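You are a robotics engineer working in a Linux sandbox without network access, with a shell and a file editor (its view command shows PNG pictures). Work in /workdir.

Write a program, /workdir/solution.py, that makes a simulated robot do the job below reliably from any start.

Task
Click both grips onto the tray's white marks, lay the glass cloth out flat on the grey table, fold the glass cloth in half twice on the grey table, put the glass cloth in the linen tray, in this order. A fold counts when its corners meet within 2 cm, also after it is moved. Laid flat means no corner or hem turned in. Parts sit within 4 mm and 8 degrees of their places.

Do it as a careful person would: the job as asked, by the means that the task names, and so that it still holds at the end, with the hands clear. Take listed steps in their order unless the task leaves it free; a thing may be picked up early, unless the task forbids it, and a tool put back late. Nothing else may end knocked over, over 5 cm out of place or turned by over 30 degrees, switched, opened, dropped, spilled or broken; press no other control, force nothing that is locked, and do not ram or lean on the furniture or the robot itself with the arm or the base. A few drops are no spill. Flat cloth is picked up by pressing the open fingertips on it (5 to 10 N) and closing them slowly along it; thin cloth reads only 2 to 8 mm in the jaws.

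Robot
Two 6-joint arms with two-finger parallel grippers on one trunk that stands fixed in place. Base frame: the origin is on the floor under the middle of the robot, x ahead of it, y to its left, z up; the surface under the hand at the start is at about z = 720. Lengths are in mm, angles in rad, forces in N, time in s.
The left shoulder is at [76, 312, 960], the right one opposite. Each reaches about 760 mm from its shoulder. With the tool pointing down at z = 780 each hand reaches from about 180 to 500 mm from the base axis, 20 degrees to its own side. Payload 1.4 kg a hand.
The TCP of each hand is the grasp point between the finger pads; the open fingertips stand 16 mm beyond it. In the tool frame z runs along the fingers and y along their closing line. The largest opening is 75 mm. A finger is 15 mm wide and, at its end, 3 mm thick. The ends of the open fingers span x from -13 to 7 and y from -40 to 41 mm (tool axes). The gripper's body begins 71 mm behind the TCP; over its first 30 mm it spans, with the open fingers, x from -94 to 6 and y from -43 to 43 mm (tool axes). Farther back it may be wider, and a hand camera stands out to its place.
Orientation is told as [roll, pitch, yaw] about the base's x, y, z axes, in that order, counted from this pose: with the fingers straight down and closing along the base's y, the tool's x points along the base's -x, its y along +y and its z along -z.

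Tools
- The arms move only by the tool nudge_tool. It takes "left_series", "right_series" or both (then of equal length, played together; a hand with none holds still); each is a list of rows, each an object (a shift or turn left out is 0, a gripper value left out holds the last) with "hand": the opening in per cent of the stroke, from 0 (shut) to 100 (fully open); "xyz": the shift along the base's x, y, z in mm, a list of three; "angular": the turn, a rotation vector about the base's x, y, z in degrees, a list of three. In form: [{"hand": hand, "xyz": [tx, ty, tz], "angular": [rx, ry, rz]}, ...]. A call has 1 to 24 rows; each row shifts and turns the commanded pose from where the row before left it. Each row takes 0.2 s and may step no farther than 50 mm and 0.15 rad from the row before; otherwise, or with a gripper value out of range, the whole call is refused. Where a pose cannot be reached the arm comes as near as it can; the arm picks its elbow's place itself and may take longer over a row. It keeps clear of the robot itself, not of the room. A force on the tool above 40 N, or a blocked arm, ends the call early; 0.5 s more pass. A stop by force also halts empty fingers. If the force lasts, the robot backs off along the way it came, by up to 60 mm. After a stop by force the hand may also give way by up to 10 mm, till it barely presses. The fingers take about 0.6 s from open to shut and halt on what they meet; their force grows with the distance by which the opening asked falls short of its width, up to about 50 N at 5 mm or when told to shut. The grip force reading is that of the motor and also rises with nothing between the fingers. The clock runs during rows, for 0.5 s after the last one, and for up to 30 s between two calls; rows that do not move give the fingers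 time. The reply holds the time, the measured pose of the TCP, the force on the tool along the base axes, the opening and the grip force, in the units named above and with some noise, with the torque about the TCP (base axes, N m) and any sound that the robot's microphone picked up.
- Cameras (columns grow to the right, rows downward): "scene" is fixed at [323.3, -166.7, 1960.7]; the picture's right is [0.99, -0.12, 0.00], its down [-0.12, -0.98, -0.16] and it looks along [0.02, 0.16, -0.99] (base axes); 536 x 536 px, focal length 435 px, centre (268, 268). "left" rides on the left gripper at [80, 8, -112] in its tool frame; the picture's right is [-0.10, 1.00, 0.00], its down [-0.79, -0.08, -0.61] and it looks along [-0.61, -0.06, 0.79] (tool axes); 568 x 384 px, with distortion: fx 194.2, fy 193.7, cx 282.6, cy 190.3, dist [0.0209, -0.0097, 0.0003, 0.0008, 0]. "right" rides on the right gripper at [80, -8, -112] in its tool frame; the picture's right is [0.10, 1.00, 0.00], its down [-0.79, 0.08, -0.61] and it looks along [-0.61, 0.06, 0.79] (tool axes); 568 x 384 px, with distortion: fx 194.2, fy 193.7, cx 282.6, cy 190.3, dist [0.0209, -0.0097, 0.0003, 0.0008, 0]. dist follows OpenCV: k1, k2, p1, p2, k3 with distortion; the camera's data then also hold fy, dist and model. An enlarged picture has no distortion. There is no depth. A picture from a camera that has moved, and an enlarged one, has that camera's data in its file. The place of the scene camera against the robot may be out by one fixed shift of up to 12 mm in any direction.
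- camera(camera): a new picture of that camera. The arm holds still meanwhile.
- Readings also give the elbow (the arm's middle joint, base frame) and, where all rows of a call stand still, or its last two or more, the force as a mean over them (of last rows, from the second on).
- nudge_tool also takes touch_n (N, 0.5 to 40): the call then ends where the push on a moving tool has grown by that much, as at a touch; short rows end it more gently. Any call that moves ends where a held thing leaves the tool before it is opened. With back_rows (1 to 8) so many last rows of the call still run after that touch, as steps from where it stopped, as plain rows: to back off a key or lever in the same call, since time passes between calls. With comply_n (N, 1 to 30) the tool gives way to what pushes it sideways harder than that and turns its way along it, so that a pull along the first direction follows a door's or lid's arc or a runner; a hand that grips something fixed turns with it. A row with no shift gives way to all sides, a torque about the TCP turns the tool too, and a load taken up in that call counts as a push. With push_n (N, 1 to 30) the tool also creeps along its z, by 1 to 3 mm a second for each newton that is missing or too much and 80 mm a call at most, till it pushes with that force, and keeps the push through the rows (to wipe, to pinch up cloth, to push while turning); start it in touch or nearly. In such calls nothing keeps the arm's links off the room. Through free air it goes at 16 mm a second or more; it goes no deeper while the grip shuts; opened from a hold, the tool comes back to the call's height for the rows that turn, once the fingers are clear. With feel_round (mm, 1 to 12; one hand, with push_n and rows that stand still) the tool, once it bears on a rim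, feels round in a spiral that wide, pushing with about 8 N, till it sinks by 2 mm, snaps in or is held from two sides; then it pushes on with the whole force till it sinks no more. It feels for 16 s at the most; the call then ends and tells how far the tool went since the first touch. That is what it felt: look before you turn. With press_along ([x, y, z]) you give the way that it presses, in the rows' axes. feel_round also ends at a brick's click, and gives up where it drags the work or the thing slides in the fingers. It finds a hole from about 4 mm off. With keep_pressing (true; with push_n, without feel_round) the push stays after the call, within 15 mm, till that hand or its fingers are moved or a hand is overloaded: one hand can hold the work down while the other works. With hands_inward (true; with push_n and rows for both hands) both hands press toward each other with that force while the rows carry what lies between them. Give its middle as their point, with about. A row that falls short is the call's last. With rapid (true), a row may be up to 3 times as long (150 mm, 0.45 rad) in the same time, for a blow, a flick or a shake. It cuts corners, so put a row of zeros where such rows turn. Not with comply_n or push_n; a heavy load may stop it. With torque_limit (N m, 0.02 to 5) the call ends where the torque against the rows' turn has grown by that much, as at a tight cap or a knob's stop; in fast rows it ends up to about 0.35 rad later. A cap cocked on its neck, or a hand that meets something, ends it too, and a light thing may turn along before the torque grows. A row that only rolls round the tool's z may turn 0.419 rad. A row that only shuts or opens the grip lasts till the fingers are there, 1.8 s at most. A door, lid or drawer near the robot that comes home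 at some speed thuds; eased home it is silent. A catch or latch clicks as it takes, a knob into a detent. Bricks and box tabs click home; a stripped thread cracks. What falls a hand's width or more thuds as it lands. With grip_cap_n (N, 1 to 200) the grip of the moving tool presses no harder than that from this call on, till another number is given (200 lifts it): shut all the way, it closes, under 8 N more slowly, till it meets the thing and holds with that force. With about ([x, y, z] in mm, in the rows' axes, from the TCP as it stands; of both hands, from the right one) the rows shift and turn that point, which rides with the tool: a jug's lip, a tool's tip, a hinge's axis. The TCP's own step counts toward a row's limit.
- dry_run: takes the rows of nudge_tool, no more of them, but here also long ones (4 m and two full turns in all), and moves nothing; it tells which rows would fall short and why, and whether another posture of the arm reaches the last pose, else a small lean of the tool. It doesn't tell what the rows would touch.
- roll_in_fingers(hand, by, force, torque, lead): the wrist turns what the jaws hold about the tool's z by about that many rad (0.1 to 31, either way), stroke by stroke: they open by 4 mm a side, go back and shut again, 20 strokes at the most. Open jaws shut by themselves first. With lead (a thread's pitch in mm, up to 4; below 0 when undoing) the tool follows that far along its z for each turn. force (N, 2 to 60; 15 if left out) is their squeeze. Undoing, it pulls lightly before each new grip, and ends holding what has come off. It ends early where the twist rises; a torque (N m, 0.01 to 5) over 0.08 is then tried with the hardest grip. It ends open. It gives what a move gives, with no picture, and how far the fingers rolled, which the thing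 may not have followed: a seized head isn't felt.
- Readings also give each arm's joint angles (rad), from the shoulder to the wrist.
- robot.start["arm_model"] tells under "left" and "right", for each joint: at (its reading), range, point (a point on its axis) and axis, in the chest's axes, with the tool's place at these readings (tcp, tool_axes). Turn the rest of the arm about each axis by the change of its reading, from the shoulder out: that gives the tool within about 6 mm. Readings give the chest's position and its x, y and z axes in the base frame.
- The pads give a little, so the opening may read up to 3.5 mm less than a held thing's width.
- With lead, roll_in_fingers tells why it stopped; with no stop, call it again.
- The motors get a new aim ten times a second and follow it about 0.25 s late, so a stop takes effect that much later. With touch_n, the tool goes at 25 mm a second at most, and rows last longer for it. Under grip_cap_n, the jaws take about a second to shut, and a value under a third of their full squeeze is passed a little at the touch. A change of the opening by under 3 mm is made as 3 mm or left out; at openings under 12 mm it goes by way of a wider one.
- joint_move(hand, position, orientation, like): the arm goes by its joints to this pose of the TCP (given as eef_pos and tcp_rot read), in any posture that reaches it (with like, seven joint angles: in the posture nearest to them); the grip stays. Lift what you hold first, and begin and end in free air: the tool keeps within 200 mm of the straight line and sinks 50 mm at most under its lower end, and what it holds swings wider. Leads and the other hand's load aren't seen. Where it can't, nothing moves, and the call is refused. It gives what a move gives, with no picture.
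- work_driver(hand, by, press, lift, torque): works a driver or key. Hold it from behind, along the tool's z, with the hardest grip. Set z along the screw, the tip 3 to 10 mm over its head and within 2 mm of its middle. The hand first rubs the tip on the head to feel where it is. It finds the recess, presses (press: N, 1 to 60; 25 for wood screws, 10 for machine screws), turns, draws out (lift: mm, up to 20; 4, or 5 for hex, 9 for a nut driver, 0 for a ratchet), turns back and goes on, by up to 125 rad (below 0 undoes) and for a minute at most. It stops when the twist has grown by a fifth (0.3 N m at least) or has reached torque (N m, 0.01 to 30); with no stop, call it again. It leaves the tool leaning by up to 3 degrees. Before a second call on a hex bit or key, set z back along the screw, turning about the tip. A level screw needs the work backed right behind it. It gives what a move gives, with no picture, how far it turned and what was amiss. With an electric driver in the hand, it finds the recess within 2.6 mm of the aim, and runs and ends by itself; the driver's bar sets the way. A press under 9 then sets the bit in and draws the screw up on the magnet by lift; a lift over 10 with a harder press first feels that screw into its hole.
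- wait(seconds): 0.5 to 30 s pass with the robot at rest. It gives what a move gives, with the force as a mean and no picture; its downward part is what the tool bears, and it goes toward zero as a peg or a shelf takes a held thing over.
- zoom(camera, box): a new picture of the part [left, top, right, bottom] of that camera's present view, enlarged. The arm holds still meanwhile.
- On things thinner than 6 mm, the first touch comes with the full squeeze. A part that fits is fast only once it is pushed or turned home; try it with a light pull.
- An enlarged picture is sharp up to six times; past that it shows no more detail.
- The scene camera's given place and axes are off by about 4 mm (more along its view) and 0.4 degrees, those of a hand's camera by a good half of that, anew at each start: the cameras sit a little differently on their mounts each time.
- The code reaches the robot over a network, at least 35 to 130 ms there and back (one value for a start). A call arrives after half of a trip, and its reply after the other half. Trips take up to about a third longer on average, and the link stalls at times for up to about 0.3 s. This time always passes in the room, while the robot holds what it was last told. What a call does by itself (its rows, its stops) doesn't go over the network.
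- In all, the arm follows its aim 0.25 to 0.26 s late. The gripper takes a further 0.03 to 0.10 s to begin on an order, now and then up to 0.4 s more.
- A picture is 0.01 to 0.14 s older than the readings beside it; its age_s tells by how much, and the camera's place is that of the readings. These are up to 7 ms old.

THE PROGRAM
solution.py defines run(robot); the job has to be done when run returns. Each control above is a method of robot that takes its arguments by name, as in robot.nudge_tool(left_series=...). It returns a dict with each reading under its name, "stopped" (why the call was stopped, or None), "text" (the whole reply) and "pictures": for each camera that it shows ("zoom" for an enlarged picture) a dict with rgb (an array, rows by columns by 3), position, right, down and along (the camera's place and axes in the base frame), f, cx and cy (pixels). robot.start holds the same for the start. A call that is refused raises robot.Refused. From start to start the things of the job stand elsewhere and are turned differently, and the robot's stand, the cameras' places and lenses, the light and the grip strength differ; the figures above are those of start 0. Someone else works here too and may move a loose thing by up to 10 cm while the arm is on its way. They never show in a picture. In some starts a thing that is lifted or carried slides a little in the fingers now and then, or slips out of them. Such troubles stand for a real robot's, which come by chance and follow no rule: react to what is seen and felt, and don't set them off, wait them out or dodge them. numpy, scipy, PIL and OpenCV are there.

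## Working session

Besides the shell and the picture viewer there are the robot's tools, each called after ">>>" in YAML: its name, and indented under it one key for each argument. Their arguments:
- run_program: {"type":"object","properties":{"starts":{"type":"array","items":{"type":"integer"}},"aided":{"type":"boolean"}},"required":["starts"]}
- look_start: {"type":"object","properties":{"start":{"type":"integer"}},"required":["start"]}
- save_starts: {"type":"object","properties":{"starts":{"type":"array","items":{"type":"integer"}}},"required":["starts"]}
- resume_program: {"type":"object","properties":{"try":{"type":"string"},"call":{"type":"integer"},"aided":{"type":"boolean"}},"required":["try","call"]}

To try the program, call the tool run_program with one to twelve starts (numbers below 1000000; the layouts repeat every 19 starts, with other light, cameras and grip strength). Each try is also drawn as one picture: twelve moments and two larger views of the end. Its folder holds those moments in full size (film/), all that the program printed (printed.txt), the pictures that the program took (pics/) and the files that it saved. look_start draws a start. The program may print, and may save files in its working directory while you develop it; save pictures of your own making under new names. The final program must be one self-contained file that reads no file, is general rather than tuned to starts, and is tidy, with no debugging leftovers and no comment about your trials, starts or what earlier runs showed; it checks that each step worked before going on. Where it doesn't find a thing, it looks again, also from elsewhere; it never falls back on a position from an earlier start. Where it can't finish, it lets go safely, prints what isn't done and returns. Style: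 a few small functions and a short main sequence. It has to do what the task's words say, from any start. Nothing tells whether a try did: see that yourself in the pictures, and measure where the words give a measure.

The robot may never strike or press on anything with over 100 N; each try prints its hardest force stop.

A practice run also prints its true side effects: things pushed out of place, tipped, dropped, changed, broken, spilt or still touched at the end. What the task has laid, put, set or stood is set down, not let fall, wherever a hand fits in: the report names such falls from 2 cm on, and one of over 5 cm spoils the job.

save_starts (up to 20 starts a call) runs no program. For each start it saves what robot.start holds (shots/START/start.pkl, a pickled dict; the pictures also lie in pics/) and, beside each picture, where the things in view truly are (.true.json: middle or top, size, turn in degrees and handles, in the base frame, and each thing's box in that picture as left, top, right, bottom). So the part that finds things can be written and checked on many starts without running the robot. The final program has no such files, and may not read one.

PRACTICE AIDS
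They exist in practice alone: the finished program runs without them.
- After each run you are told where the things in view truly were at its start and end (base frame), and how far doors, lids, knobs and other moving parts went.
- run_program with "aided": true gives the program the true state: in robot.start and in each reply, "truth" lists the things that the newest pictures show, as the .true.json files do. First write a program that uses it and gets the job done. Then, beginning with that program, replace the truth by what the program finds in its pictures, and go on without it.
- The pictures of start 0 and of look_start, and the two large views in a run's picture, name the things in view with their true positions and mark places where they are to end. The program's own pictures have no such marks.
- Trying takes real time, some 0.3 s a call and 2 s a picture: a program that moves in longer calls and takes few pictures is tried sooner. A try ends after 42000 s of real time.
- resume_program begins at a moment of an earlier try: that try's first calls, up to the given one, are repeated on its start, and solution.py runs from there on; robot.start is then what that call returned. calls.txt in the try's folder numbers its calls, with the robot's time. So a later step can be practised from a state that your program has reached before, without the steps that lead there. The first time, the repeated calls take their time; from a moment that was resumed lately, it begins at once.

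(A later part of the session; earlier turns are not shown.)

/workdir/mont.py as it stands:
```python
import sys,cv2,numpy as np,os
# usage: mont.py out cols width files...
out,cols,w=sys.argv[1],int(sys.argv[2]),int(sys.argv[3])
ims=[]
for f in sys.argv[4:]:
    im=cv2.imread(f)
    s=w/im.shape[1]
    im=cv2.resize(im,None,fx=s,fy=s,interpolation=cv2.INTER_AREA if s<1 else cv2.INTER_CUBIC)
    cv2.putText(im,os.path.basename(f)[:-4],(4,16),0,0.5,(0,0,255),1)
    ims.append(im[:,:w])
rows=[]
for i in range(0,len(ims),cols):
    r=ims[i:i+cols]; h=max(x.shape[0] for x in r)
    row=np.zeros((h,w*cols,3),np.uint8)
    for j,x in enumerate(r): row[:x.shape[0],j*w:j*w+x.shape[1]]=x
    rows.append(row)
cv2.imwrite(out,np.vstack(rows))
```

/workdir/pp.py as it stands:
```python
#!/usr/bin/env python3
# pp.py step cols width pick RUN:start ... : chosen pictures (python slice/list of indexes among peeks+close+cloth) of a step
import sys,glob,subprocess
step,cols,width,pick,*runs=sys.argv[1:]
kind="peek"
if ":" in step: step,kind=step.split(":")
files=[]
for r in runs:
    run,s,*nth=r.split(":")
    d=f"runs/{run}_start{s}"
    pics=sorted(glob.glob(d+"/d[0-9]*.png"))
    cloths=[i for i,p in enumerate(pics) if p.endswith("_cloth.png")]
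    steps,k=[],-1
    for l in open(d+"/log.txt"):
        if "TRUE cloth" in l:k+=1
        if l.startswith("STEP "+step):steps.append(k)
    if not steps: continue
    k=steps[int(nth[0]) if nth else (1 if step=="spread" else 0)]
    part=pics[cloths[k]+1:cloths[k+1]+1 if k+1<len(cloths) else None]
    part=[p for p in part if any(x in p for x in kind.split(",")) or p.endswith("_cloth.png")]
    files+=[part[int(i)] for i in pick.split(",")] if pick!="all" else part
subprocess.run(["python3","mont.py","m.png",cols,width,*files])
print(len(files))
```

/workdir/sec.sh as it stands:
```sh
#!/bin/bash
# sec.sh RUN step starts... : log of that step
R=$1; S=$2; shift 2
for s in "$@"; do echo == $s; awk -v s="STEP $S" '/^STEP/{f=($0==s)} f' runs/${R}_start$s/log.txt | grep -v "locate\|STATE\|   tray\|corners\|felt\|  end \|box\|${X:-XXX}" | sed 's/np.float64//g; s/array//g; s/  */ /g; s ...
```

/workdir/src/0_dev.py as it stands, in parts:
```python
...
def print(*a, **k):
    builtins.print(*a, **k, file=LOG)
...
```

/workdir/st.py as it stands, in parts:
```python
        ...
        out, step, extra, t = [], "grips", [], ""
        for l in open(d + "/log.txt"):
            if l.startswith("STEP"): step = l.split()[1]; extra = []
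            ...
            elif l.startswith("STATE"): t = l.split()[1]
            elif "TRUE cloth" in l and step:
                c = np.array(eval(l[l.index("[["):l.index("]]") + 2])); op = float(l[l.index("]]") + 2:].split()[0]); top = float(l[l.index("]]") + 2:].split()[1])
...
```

```bash
cd /workdir; cat > dev/t12.py <<'E'
# t12.py step RUN [starts]: compact peeks of a step
import sys,glob,re,numpy as np
step,run,*starts=sys.argv[1:]
for d in sorted(glob.glob(f"runs/{run}_start*"), key=lambda d:int(d.split("start")[1])):
    if starts and d.split("start")[1] not in starts: continue
    on=False;o=[];last=""
    for l in open(d+"/log.txt"):
        if l.startswith("STEP"):
            on=l.split()[1]==step
            if on:o.append("before"+last)
        f=lambda v:str(v.tolist()).replace(" ","")
        if "TRUE cloth" in l:
            c=np.array(eval(l[l.index("[["):l.index("]]")+2])); last=f(c[0]-c[3])+f(c[1]-c[2]) if step!="fold1" else f(c[0]-c[1])+f(c[3]-c[2])
            if on:o.append("after"+last); on=False
        if on and "   peek" in l:
            v=[np.array(x.split(),int) for x in re.findall(r'\[([-\d ]+)\]',l)]
            o.append(l.split()[1]+(f(v[1])+f(v[2]) if step!="fold1" else f(v[3])+f(v[4])))
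    print(d.split("start")[1]," ".join(o))
E
python3 dev/t12.py stow 164;python3 dev/t12.py fold1 164; python3 dev/t12.py fold1 163; grep -B6 -A3 "force on the tool" runs/164_start71/log.txt | cut -c1-250 | head -30
```

```text
61 before[-5,-2,-1][-4,-6,-8] under[-5,-2,-1][-4,-6,-8] up[-5,-1,-2][-5,-4,-11] shut[-6,1,-9][-3,3,-23] hang[22,25,4][35,32,8] low[12,2,5][42,0,18] after[11,1,-1][9,0,-9]
63 before[-6,24,-14][26,5,-10] under[-6,24,-14][26,5,-10] up[-4,28,2][24,8,9] shut[2,28,13][27,8,14] hang[-5,0,39][-6,-37,21] low[-21,-5,31][-3,-37,19] after[45,-4,6][34,-35,11]
64 before[-2,0,-3][-2,-2,-8] under[-2,0,-3][-2,-2,-8] up[-2,1,-2][-1,2,-12] shut[-2,2,-4][-1,5,-17] hang[20,8,-4][35,7,1] low[15,-3,3][31,-6,7] after[11,-2,2][15,-3,-5]
65 before[-1,3,-17][4,5,-21] under[-1,3,-17][4,5,-21] up[-1,11,0][5,12,-2] shut[2,11,-1][10,15,-13] hang[30,17,6][48,1,10] low[22,3,9][28,-8,15] after[18,-4,0][17,-14,-4]
70 before[-3,2,-3][-6,-5,-8] under[-3,2,-3][-6,-5,-8] up[-2,4,0][-6,-2,-15] shut[0,8,-7][-1,10,-25] hang[11,42,13][36,67,19] low[2,3,3][22,11,11] after[4,-4,8][8,0,-9]
71 before[3,7,-8][-3,2,-9] under[3,7,-8][-3,2,-9] up[3,8,3][-3,4,-8] shut[4,8,3][-1,6,-10] hang[1,-6,8][23,-1,4] low[-1,-8,8][21,-1,6] after[17,-6,2][16,0,-5]
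73 before[0,3,-3][-8,-6,-7] under[0,3,-3][-8,-6,-7] up[0,3,-1][-7,-3,-10] shut[1,2,-2][-5,1,-17] hang[43,50,22][48,54,15] low[24,-1,18][38,15,21] after[14,-6,0][14,2,-8]
76 before[0,7,-8][3,6,-11] under[0,7,-8][3,6,-11] up[0,9,2][3,7,-8] shut[1,9,2][3,10,-9] hang[26,3,12][47,3,12] low[-4,-1,9][22,-6,11] after[15,-5,-2][15,-12,-5]
78 before[-6,-9,2][-7,-13,-3] under[-6,-9,2][-7,-13,-3] up[-7,-10,-2][-7,-11,-13] shut[-5,-4,-15][-4,2,-28] hang[21,12,-5][35,12,-3] low[20,4,-5][36,3,2] after[-4,3,-1][-1,-2,-6]
79 before[10,5,-2][10,1,-12] under[10,5,-2][10,1,-12] up[10,4,4][12,3,-4] shut[9,1,4][16,6,-10] hang[46,33,25][74,40,25] low[3,-15,-4][35,-15,17] after[-1,-17,0][3,-26,-2]
80 before[1,1,-12][12,5,-18] under[1,1,-12][12,6,-18] up[1,4,2][13,11,-3] shut[3,5,0][19,14,-8] hang[18,-3,6][21,-18,11] low[1,-4,8][15,-19,13] after[14,-3,-1][21,-18,-4]
81 before[-15,0,-1][2,-4,-5] under[-15,0,-1][2,-4,-5] up[-12,1,-4][1,-2,-7] shut[-12,5,-7][7,3,-16] hang[59,30,3][79,24,0] low[33,16,13][53,-3,13] after[0,4,-2][-4,-6,-4]
61 before[-333,7,1][-331,4,0] pressed[-333,7,1][-331,4,0] gathered[-300,6,1][-333,6,1] pinched[-292,2,1][-335,2,1] pressed[-292,2,1][-335,2,1] gathered[-294,5,1][-304,4,1] pinched[-295,3,1][-295,2,1] hang[-28,1,3][-15,1,0] touch[-13,1,0][-12,0,0] after[-8,1,2][-10,3,2]
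63 before[-331,-4,0][-331,8,0] pressed[-330,-4,0][-331,8,0] gathered[-300,11,0][-332,7,0] pinched[-291,5,0][-334,4,0] pressed[-291,5,0][-333,4,0] gathered[-292,6,0][-302,6,1] pinched[-293,5,0][-296,3,1] hang[-22,1,-2][-1,4,3] touch[-13,1,0][-5,9,0] after[-9,3,4][-6,2,2]
64 before[-330,-10,0][-333,-11,1] pressed[-330,-11,0][-333,-11,1] gathered[-298,-9,0][-334,-10,1] pinched[-292,-13,0][-335,-12,1] pressed[-291,-13,0][-335,-11,1] gathered[-291,-13,0][-303,-12,1] pinched[-292,-13,0][-294,-11,1] hang[-42,-6,2][-4,5,0] touch[-11,-3,0][-12,4,0] after[-7,-2,1][-8,4,2]
65 before[-333,20,0][-333,9,1] pressed[-333,20,-1][-333,9,1] gathered[-301,17,0][-335,12,1] pinched[-291,13,0][-335,12,1] pressed[-291,13,0][-335,12,1] gathered[-294,10,0][-302,9,1] pinched[-293,15,0][-295,16,1] hang[-30,7,-5][-5,6,-1] touch[-27,2,0][-12,5,0] after[-17,4,0][-10,4,2]
70 before[-334,-1,0][-332,9,0] pressed[-334,-2,0][-332,9,0] gathered[-301,-3,0][-335,6,0] pinched[-293,-1,0][-334,5,1] pressed[-293,0,0][-332,6,1] gathered[-294,0,0][-303,2,4] pinched[-294,0,0][-296,2,4] hang[-22,5,-2][-10,8,0] touch[-12,4,0][-17,8,1] after[-6,4,2][-10,9,5]
71 before[-328,4,0][-332,13,0] pressed[-328,4,0][-332,13,0] gathered[-297,10,0][-333,12,0] pinched[-292,6,0][-334,9,0] pressed[-292,6,0][-334,9,0] gathered[-294,4,0][-307,3,1] pinched[-294,7,0][-294,7,1] hang[-35,4,0][-4,5,-1] touch[-15,5,0][-20,2,0] after[-9,4,0][-14,4,3]
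73 before[-334,0,0][-330,-4,1] pressed[-332,-4,0][-330,-4,1] gathered[-301,-7,1][-333,-7,1] pinched[-292,-3,1][-334,-4,1] pressed[-292,-3,1][-334,-4,1] gathered[-291,-3,2][-303,-2,2] pinched[-293,-1,1][-294,3,1] hang[-28,1,1][-2,3,0] touch[-12,1,0][-12,3,0] after[-5,2,2][-10,4,3]
76 before[-334,19,-1][-333,15,1] pressed[-334,19,-1][-333,15,1] gathered[-300,20,0][-335,19,1] pinched[-294,14,0][-335,16,1] pressed[-293,14,0][-335,16,1] gathered[-294,12,0][-302,10,1] pinched[-295,15,0][-295,17,1] hang[-25,8,-1][-2,5,-1] touch[-18,5,0][-2,9,1] after[-12,6,1][-11,5,3]
78 before[-331,-9,1][-333,-7,1] pressed[-331,-9,1][-333,-7,1] gathered[-298,-6,1][-335,-5,1] pinched[-293,-8,2][-336,-6,1] pressed[-293,-8,2][-336,-6,1] gathered[-294,-8,2][-302,-6,1] pinched[-294,-7,2][-295,-6,1] hang[-27,-1,1][-6,6,0] touch[-9,0,0][-11,6,0] after[-6,0,2][-9,5,2]
79 before[-332,-7,0][-333,-10,4] pressed[-331,-7,0][-333,-10,4] gathered[-298,-8,0][-335,-6,4] pinched[-294,-14,0][-336,-10,4] pressed[-294,-14,0][-335,-9,4] gathered[-296,-13,0][-302,-11,4] pinched[-296,-13,0][-296,-10,4] hang[-18,0,-1][-10,4,0] touch[-12,-3,0][-3,9,0] after[-7,-2,2][-9,3,4]
80 before[-334,8,0][-332,5,0] pressed[-334,8,0][-332,5,0] gathered[-303,9,0][-334,8,1] pinched[-295,3,0][-335,5,1] pressed[-295,3,0][-335,5,1] gathered[-296,6,0][-303,5,1] pinched[-296,8,0][-295,7,1] hang[-29,3,-3][-2,2,0] touch[-32,-1,0][-2,7,0] after[-22,2,0][-11,1,3]
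81 before[-332,12,-1][-333,2,1] pressed[-332,12,-1][-333,2,1] gathered[-302,5,0][-334,3,1] pinched[-293,4,0][-336,2,1] pressed[-293,4,0][-336,2,1] gathered[-293,3,0][-305,1,1] pinched[-293,4,0][-296,3,1] hang[-31,8,-1][-1,6,-1] touch[-20,6,0][-14,5,0] after[-8,8,2][-10,6,2]
61 
63 before[-332,8,-1][-332,4,2] pressed[-332,8,-1][-332,4,2] gathered[-301,8,0][-334,7,2] pinched[-292,1,0][-334,2,2] pressed[-292,1,0][-334,3,2] gathered[-293,4,0][-303,2,2] pinched[-293,3,0][-294,1,2] hang[-37,1,-1][-10,4,0] touch[-13,0,0][-10,5,0] after[-11,1,1][-8,5,2]
64 before[-331,1,-1][-333,-1,2] pressed[-331,1,-1][-333,-1,2] gathered[-299,2,0][-333,1,2] pinched[-292,-2,0][-334,-1,2] pressed[-292,-2,0][-334,-1,2] gathered[-292,-2,0][-303,-3,2] pinched[-292,-2,0][-296,-3,2] hang[-53,-3,0][-9,2,1] touch[-38,1,0][-16,2,0] after[-17,-2,0][-8,2,3]
65 before[-329,-9,-1][-333,6,1] pressed[-329,-9,-1][-333,6,1] gathered[-302,2,1][-334,3,1] pinched[-294,-3,0][-336,-1,1] pressed[-294,-2,1][-336,-1,1] gathered[-294,-2,2][-309,-2,1] pinched[-294,2,1][-294,2,1] hang[-31,0,-4][-3,5,-2] touch[-44,6,0][-16,3,0] after[-17,2,1][-11,3,2]
67 before[-332,16,0][-331,11,1] pressed[-332,16,0][-331,11,1] gathered[-300,14,0][-333,13,1] pinched[-295,11,0][-334,11,1] pressed[-295,11,0][-333,12,1] gathered[-296,16,0][-300,12,1] pinched[-296,14,0][-292,10,1] hang[-38,1,0][-6,7,-1] touch[-20,5,0][-8,5,0] after[-13,5,1][-9,7,2]
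68 before[-332,13,0][-330,8,0] pressed[-332,13,0][-330,8,0] gathered[-297,12,0][-335,12,0] pinched[-289,6,0][-336,9,0] pressed[-289,6,0][-336,9,0] gathered[-292,7,0][-304,6,0] pinched[-294,6,0][-296,5,0] hang[-38,3,-2][-9,4,1] touch[-14,6,0][-6,6,0] after[-13,6,1][-9,7,2]
70 before[-332,3,0][-331,8,2] pressed[-333,2,0][-331,8,2] gathered[-300,3,0][-334,5,0] pinched[-295,4,0][-335,5,0] pressed[-295,4,0][-335,5,0] gathered[-295,4,0][-305,4,0] pinched[-296,6,0][-296,5,0] hang[-14,5,-1][-3,7,0] touch[-9,6,0][-5,8,0] after[-7,5,2][-9,4,1]
71 before[-331,10,0][-332,27,0] pressed[-331,10,0][-332,27,0] gathered[-298,13,0][-333,23,1] pinched[-294,5,0][-334,19,1] pressed[-294,5,0][-334,19,1] gathered[-296,6,0][-306,6,5] pinched[-296,9,0][-295,10,5] hang[-27,3,-2][-6,8,0] touch[-18,3,0][-8,7,0] after[-12,3,1][-7,5,7]
73 before[-328,-7,-1][-328,5,1] pressed[-328,-7,0][-328,5,1] gathered[-300,-1,0][-331,1,2] pinched[-292,-2,0][-332,0,2] pressed[-292,-2,0][-331,0,3] gathered[-292,-3,0][-301,-4,3] pinched[-291,1,0][-293,2,3] hang[-23,1,0][-13,7,0] touch[-9,4,0][-3,9,1] after[-7,3,1][-8,5,4]
76 before[-332,12,0][-332,10,1] pressed[-332,12,0][-332,10,1] gathered[-303,16,0][-334,13,1] pinched[-295,13,0][-334,12,1] pressed[-295,13,0][-334,12,1] gathered[-296,12,0][-303,10,1] pinched[-295,14,0][-296,14,1] hang[-30,5,-1][-2,6,2] touch[-10,5,0][-2,8,0] after[-7,5,2][-8,4,2]
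77 before[-332,7,-1][-331,5,0] pressed[-332,7,-1][-331,5,0] gathered[-301,10,0][-333,7,0] pinched[-295,2,0][-335,3,0] pressed[-295,2,0][-335,3,0] gathered[-296,5,0][-304,5,0] pinched[-296,3,0][-297,3,0] hang[-43,1,-1][-12,3,1] touch[-25,-3,0][-15,1,1] after[-14,1,1][-6,3,2]
78 before[-331,-11,0][-332,-12,1] pressed[-331,-12,0][-332,-12,1] gathered[-300,-11,0][-335,-10,1] pinched[-291,-15,0][-335,-12,1] pressed[-290,-15,0][-334,-12,1] gathered[-291,-13,0][-302,-12,1] pinched[-291,-11,0][-296,-11,1] hang[-30,0,2][-7,3,1] touch[-10,-2,0][-8,3,0] after[-6,-2,2][-8,3,2]
      shut [array([ 3. , -4. ,  2.8])]
   peek pinched [2.2] [[395, -63, 754]] c0 [384 -39 721] 0-3 [ 43 288   0] 1-2 [ 92 153 -10] 0-1 [-194  102    0] 3-2 [-145  -33  -10]
   span 442.0 422.6
   peek hang 712 294.0 [] c0 [ 722  101 1044] 0-3 [-14 422  -5] 1-2 [-16 475  -6] 0-1 [-25  -7 247] 3-2 [-27  46 246]
   peek over [[326, 64, 765], [326, -334, 763]] c0 [306  93 743] 0-3 [ -6 432   2] 1-2 [ -6 490   0] 0-1 [-328  -25   22] 3-2 [-328   33   20]
   peek down [[300, 71, 744], [300, -344, 744]] c0 [279  95 723] 0-3 [ -7 438   0] 1-2 [ -7 488   0] 0-1 [-331  -22    2] 3-2 [-331   28    2]
   note: 140.5 ['stopped in row 2 (left hand): the force on the tool passed its limit at 41 N (the readings are from after the stop); the commanded pose is now the mea']
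Looking again: stopped in row 2 (left hand): the force on the tool passed its limit at 41 N (the readings are from after the stop); the commanded pose is now the measured one.
   tray [609.9 282. ] -0.44 [([609.0, 289.0, 740.0], -1.0)]
   TRUE cloth [[279, 119, 721], [607, 115, 721], [610, -374, 721], [278, -361, 721]] 0.98 733.0 01,12,23,30,02,13: [328.  489.  332.3 480.  593.8 578.6] {}
STATE 146.4 {'state': [0.01828, 0.00341, 0.00097, -0.00931, 0.02101, 0.021, -0.00982, 0.02022, -0.0184, 0.03987, 0.02535, -0.01928, 4.75473, -7.52212, 0.40852, -1.07707, 0.17103, -0.63018, 2.36654, 1.14413, 1.39208]}
```

```bash
cd /workdir && ./pp.py stow 6 320 all 164:61 164:73 164:76 164:79 164:80
```

```text
30
```

View /workdir/m.png

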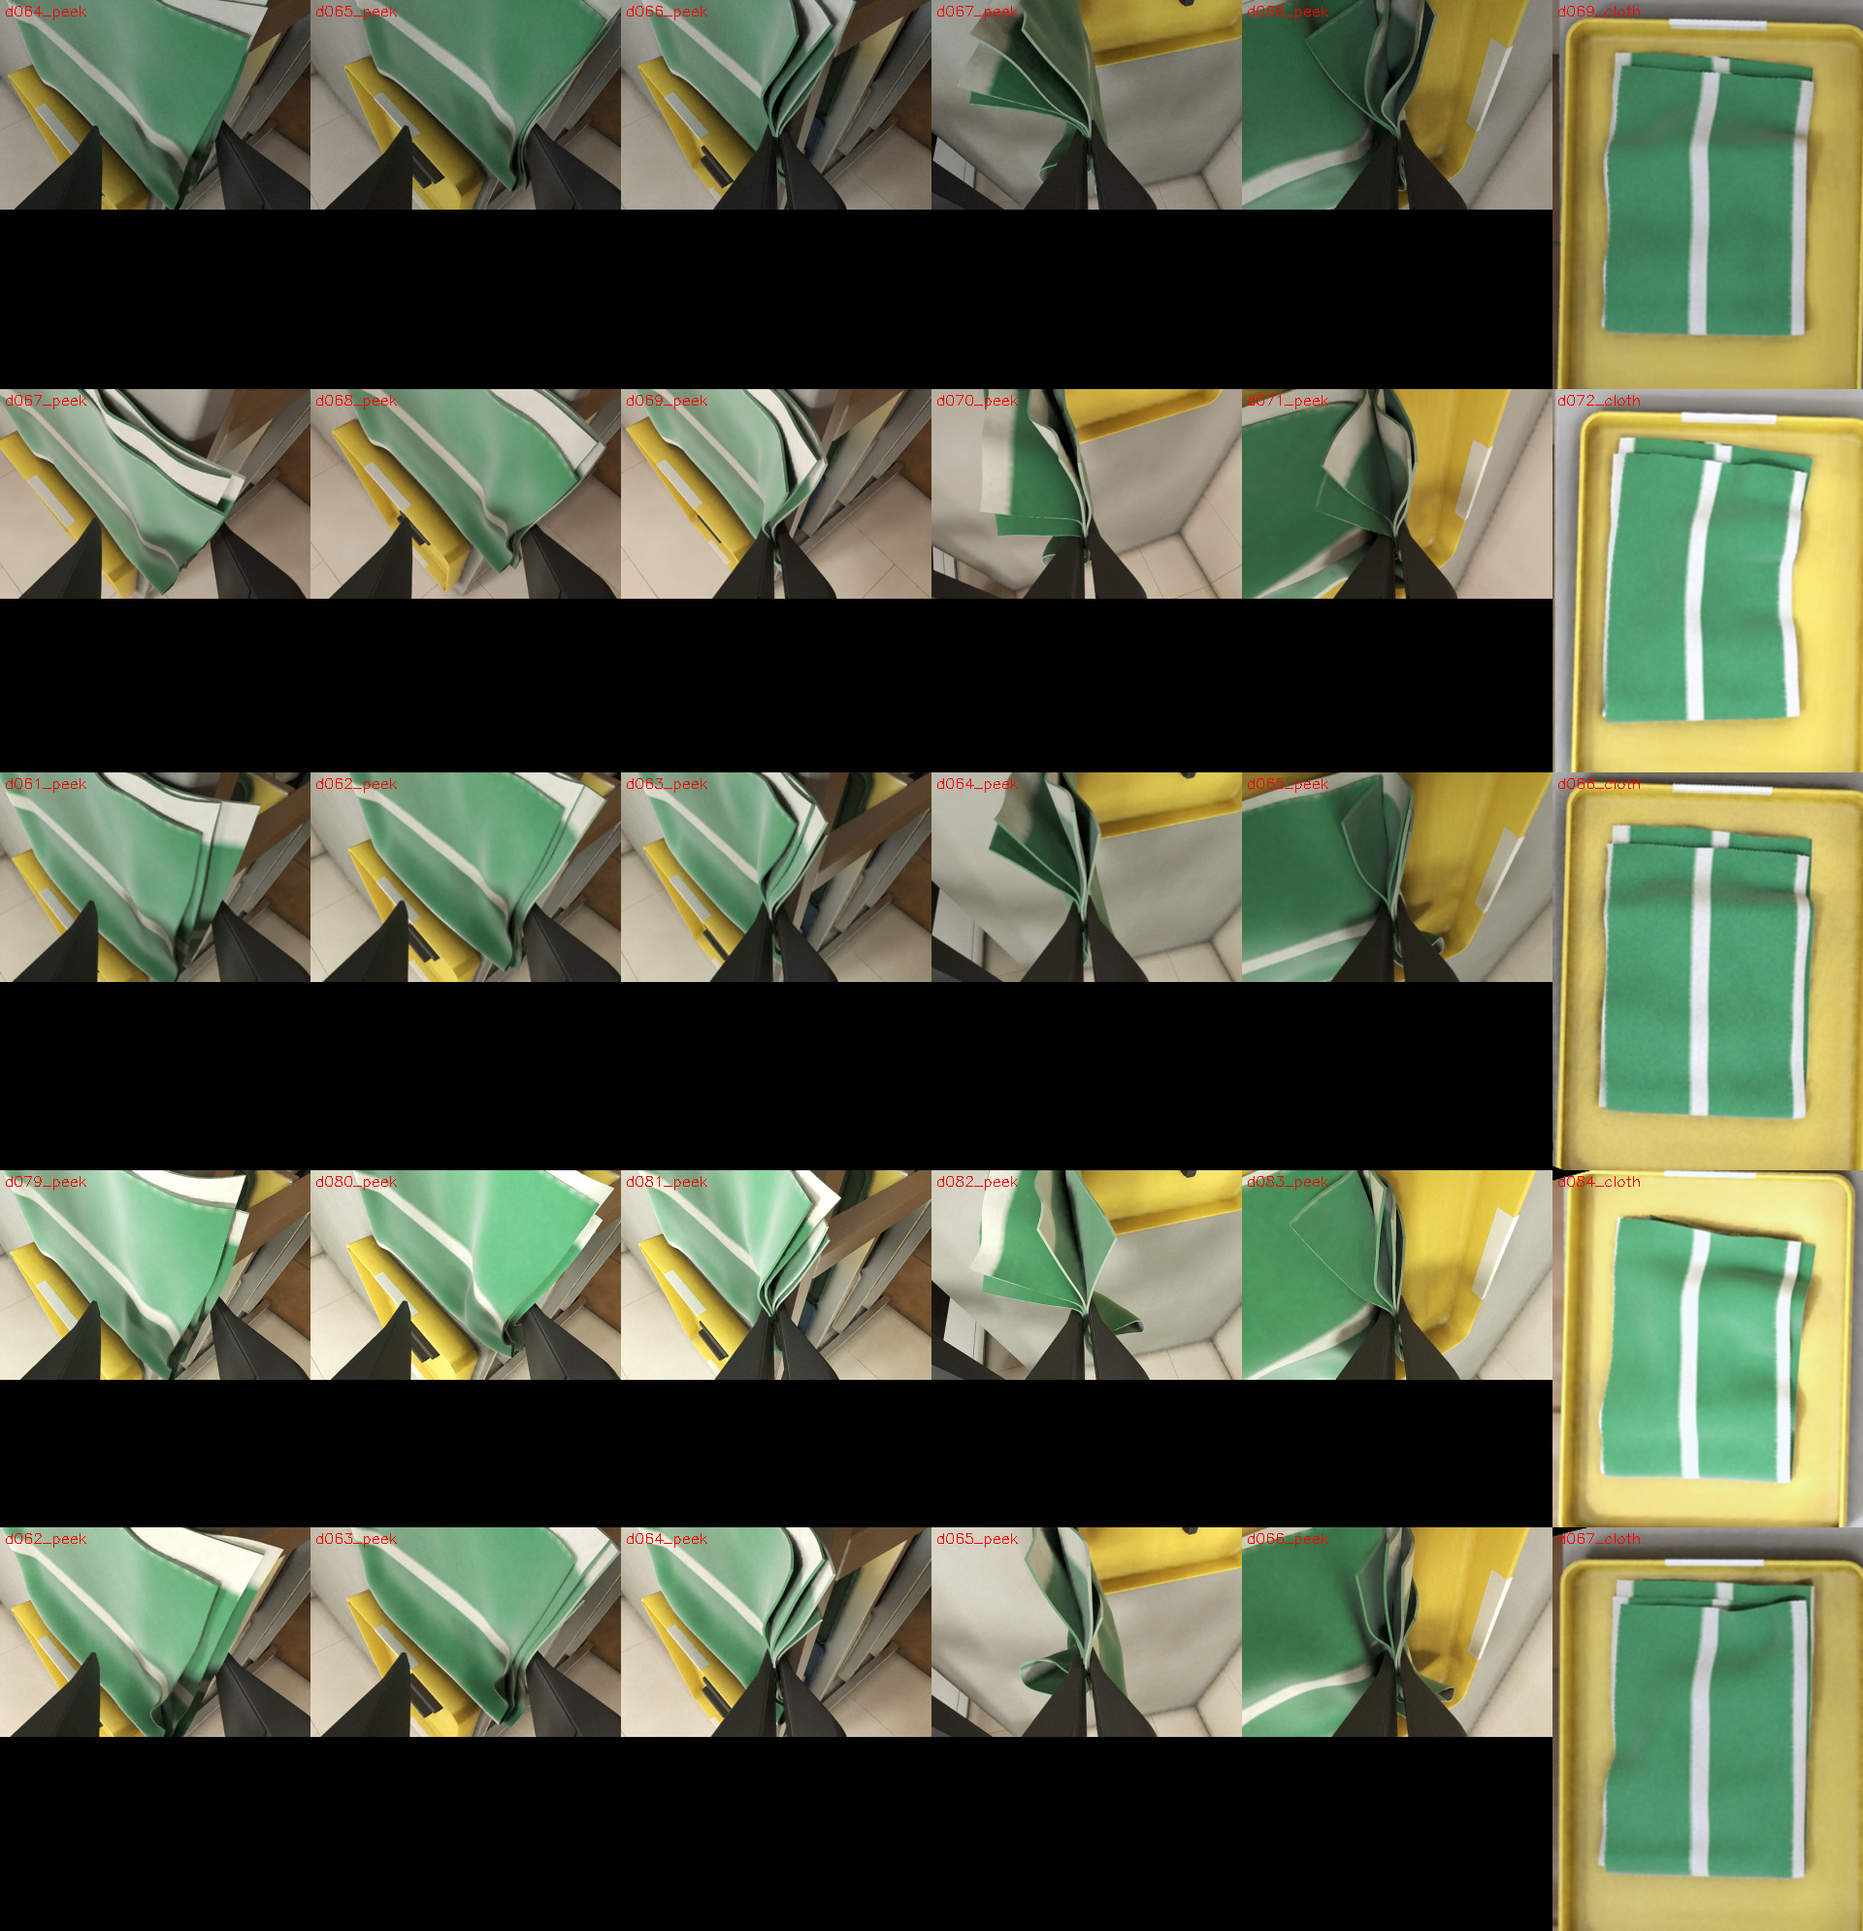

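```bash
cd /workdir && cat > dev/t13.py <<'E'
import sys,glob,re,numpy as np
for run in sys.argv[1:]:
  for d in sorted(glob.glob(f"runs/{run}_start*"), key=lambda d:int(d.split("start")[1])):
    step=None;o=[]
    for l in open(d+"/log.txt"):
        w=l.split()
        if l.startswith("STEP"): step=w[1]
        elif "BITS" in l: o.append("B"+w[1]+w[2])
        elif step=="fold2" and "peek pinched" in l: o.append("w"+w[2][1:-1])
        elif step=="fold2" and w[0]=="at": o.append(f"{w[1]}:{float(w[3])-dict(zip(('157','158'),(1.5,-1.5))).get(run,0):.0f}")
        elif step=="fold2" and w[0]=="askew": o.append("a"+w[-1])
        elif "TRUE cloth" in l and step in("fold1","uncurl"):
            c=np.array(eval(l[l.index("[["):l.index("]]")+2]))
            o.append(f"m {(c[0]-c[1])[0]} {(c[3]-c[2])[0]}" if step=="fold1" else f"=> len {(c[0]-c[3])[1]} {(c[1]-c[2])[1]} lat02 {(c[0]-c[2])[0]} L {(c[0]+c[1]-c[2]-c[3])[0]/2}")
        elif w[0]=="box" and step in("fold1","uncurl"): o.append(re.findall(r"\[.*?\]",l)[1]); step=None
    if len(o)>4: print(d[5:].replace("start","")," ".join(o))
E
python3 dev/t13.py 157 158 163 164
```

```text
157_45 m -8 -9 [499. 159.] w4.0 -62:6 -50:4 -42:4 -35:2 -28:-4 a2.7 a2.0 => len -8 -13 lat02 -4 L 5.0 [252.1 165.6]
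157_59 m -8 -5 [500.  161.6] w4.1 -62:4 -53:4 -46:-2 a-3.3 a1.6 => len -12 -15 lat02 -13 L -6.5 [250.4 156.1]
157_60 m -8 -9 [495. 157.] w4.2 -62:6 -50:2 -43:2 -36:-2 a8.8 a1.4 a25.5 => len -14 -9 lat02 -9 L -3.5 [249.3 157.4]
157_61 m -15 -11 [495.2 158.9] w5.0 -62:4 -54:2 -48:2 -40:-2 a-5.2 a-2.1 a-2.4 => len -11 -10 lat02 0 L 12.0 [252.2 167.2]
157_62 m -10 -7 [497.1 158.5] w4.0 -62:6 -50:2 -43:2 -36:0 a0.9 a-1.9 => len 1 0 lat02 -3 L 4.5 [249.4 168.3]
157_63 m -15 -7 [494.1 160.9] w4.4 -62:4 -55:4 -47:2 -40:-12 a6.9 a0.2 a-0.1 => len -18 -20 lat02 3 L 13.5 [256.7 168.9]
157_66 m -8 -6 [495.1 158.8] w5.0 -62:14 -40:4 -32:2 -25:-6 a-10.1 a-1.3 a-2.1 => len -17 -35 lat02 -4 L 3.0 [249.6 156.3]
157_67 m -20 -9 [492.7 154.8] w4.6 -62:2 -55:0 a-6.4 a4.7 a-2.8 a-2.4 => len 1 6 lat02 -1 L 13.0 [246.3 164.1]
158_64 m -7 -8 [492.6 163.1] w4.2 -66:18 -42:2 a1.8 a1.0 => len 58 62 lat02 -14 L -10.5 [254.8 165.4]
158_65 m -12 -12 [500.2 155.7] w4.5 -66:18 -44:4 a6.7 a1.0 a-0.5 => len 4 -1 lat02 -11 L 0.0 [252.1 160.7]
158_71 m -22 -8 [498.3 154.6] w4.1 -66:12 -52:2 a-8.0 a1.9 a-1.5 => len 2 -18 lat02 -14 L 1.0 [253.1 157.5]
158_72 m -8 -6 [496.1 158.5] w3.6 -66:18 -42:4 -36:4 a1.9 a-0.5 => len 2 2 lat02 -11 L -9.0 [254.8 158.2]
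158_73 m -21 -5 [496.3 158.9] w4.1 -66:14 -48:0 a-0.3 a-0.6 => len 0 -16 lat02 -15 L -3.0 [254.4 154.9]
158_74 m -18 -17 [491.8 161.4] w4.1 -66:14 -49:2 a8.1 a4.6 a-6.5 a-6.7 => len -2 -17 lat02 -3 L 15.0 [246.3 167.6]
158_75 m -3 -9 [497.7 161.1] w6.2 -66:18 -42:4 a-3.9 a-37.6 => len 5 -2 lat02 -7 L -1.5 [251.3 156.6]
163_63 B01 m -11 -8 [496.1 159.7] w5.6 -66:4 -60:2 -54:2 a4.9 a-2.6 a-3.4 => len 51 71 lat02 -11 L -4.0 [256. 162.]
163_64 B10 m -17 -8 [495.3 158.3] w3.9 -66:16 -43:2 -37:2 -31:-6 a11.0 a4.5 a-0.8 a-2.1 => len -18 -26 lat02 -6 L 6.0 [254.7 154.2]
163_65 B01 m -17 -11 [500.9 152. ] w4.5 -66:16 -44:2 a2.7 a0.7 => len 9 13 lat02 -15 L 0.0 [250.5 153.5]
163_67 B00 m -13 -9 [495.  154.6] w4.0 -66:6 -57:2 a-1.8 a-3.6 => len 6 -3 lat02 -7 L 3.0 [247.6 153.6]
163_68 B00 m -13 -9 [496.1 155.1] w3.5 -66:12 -50:2 a-4.3 a-1.4 a-2.8 => len 0 1 lat02 -8 L 2.5 [247.8 163.3]
163_70 B01 m -7 -9 [499. 160.] w4.1 -66:6 -57:2 a15.0 a-0.8 a-0.7 => len 64 88 lat02 -12 L -4.0 [250. 164.]
163_71 B01 m -12 -7 [499.6 152.1] w4.1 -66:14 -46:0 a-10.1 a-0.4 a-1.0 => len 0 0 lat02 -12 L -4.5 [250.9 155.1]
163_73 B11 m -7 -8 [497.  155.7] w3.7 -66:16 -43:2 -37:0 a0.9 a-2.3 => len -7 53 lat02 -16 L -8.0 [248.5 157.7]
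163_76 B11 m -7 -8 [497.8 153.2] w3.9 -66:16 -44:0 a-2.1 a-2.2 => len 4 4 lat02 -8 L -2.5 [253.5 160.5]
163_77 B00 m -14 -6 [496.3 155.8] w4.3 -66:2 -60:2 -54:2 -48:-0 a-16.4 a-0.4 a-1.8 => len -11 -12 lat02 -11 L -2.0 [251.2 154.5]
163_78 B11 m -6 -8 [499.8 157.7] w4.0 -66:14 -46:0 a20.0 a-2.9 a8.8 => len 5 6 lat02 11 L 14.5 [247.2 174.1]
164_61 B00 m -8 -10 [499.  155.8] w4.5 -66:2 a-14.6 a-0.4 a-0.6 => len -1 -5 lat02 -12 L -4.5 [254. 156.]
164_63 B01 m -9 -6 [496.4 157.5] w4.5 -66:6 -58:0 a20.0 a-1.1 => len 25 11 lat02 13 L 5.5 [247.9 183.5]
164_64 B10 m -7 -8 [499.1 157.9] w5.5 -66:14 -46:0 a11.3 a1.8 => len 1 0 lat02 -10 L -2.5 [250. 156.]
164_65 B01 m -17 -10 [502.5 150.9] w4.2 -66:14 -46:0 a3.5 a1.8 => len 9 13 lat02 -14 L -0.5 [252.2 151.9]
164_70 B01 m -6 -10 [500. 160.] w4.1 -66:6 -58:2 a19.5 a1.2 a-0.2 => len 4 -3 lat02 -10 L -3.5 [251.6 157.1]
164_71 B01 m -9 -14 [500.5 150.5] w3.8 -66:14 -47:-0 a1.3 a-0.3 => len 8 4 lat02 -12 L 0.0 [252.9 162.3]
164_73 B11 m -5 -10 [499.2 155.6] w4.8 -66:4 -60:4 -53:2 a5.0 a-2.0 a-1.9 => len 3 -4 lat02 -12 L -4.0 [253.8 155.6]
164_76 B11 m -12 -11 [499.  151.2] w5.1 -66:14 -46:0 a-1.2 a-1.5 => len 10 7 lat02 -9 L 2.0 [248.9 156.4]
164_78 B11 m -6 -9 [500.3 157. ] w4.6 -66:16 -44:2 a16.0 a-5.3 a6.6 a-20.3 => len -10 -15 lat02 -13 L -6.5 [249.5 156.2]
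164_79 B00 m -7 -9 [499.2 152.9] w4.2 -66:4 -60:2 a15.5 a3.1 => len 5 5 lat02 4 L 10.5 [248.4 175.4]
164_80 B01 m -22 -11 [501.7 150.1] w4.2 -66:-0 a-11.9 a-2.2 a-3.5 => len 7 13 lat02 -9 L 6.5 [250.1 153. ]
164_81 B01 m -8 -10 [499. 153.] w3.8 -66:18 -42:2 a7.6 a-4.2 a-1.5 => len -1 -2 lat02 -5 L -5.5 [248.8 154.2]
```

```bash
cd /workdir && X="holding\|peek\|shut" ./sec.sh 164 fold2 63 79 70 61 | cut -c1-200; ./pp.py fold2 4 480 3,4,-2,-1 164:63 164:79 164:70 164:61
```

```text
== 63
STEP fold2
 note: 233.4 ['stopped in row 3 (right hand): the held thing left the tool
 lower -4.8 held 4.9
 at -66 excess 5.5
 lower 1.6 held 4.9
 at -58 excess 0.5
 top stripe [ 1.5 4.3 6.8 8. 9.5 10.5] hand -9.0
 askew 20.0
 top stripe [-1.8 -2.5 -4.8 -6.8 -5.5 -5. ] hand -21.0
 askew -1.1
 T [[364, 182, 726], [374, 183, 721], [398, 77, 726], [369, 153, 736]] 0.25 753.0  [ 11.2 108.8 82. 31.1 110.4 33.9] {}
 rolled 106.75
== 79
STEP fold2
 lower 4.7 held 8.9
 at -66 excess 4.5
 lower 3.4 held 8.9
 at -60 excess 1.5
 top stripe [-12. -11.5 -11. -9.2 -6. -1.3] hand -1.8
 askew 15.5
 top stripe [-15.2 -15.5 -16.2 -16.8 -16.2 -6.5] hand -19.5
 askew 3.1
 T [[347, 160, 723], [353, 161, 721], [343, 151, 732], [336, 151, 721]] 0.27 740.0  [ 6.4 17.9 13. 14.4 13.3 19.7] {}
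 rolled 31.0
== 70
STEP fold2
 lower -0.5 held 0.5
 at -66 excess 5.5
 lower 0.2 held 0.5
 at -58 excess 2.5
 top stripe [-16.8 -13.5 -10. -7.5 -4.8 -3.5] hand 1.0
 askew 19.5
 top stripe [-22.5 -21.8 -20. -18.5 -16.8 -15. ] hand -19.0
 askew 1.2
 top stripe [-22.8 -21.8 -20.2 -18.8 -17.5 -15.8] hand -19.5
 askew open -0.2
 T [[358, 225, 723], [363, 220, 721], [370, 219, 732], [360, 218, 724]] 0.27 737.0  [ 7.3 13.1 12.8 7.3 16.2 4.7] {}
 rolled 28.0
== 61
STEP fold2
 lower -3.2 held 8.3
 at -66 excess 1.5
 top stripe [-16.7 -17.5 -18.5 -19.2 -19.7 -20. ] hand -6.2
 askew -14.6
 top stripe [-12.7 -12.7 -12.5 -12.2 -11.7 -10.7] hand 5.0
 askew -0.4
 top stripe [-13. -13. -12.8 -12.5 -12. -11. ] hand 2.5
 askew open -0.6
 T [[344, 102, 723], [352, 101, 721], [355, 97, 727], [348, 102, 724]] 0.26 741.0  [ 8.3 7.8 9.1 4.1 12.7 5.1] {}
 rolled 18.0
16
```

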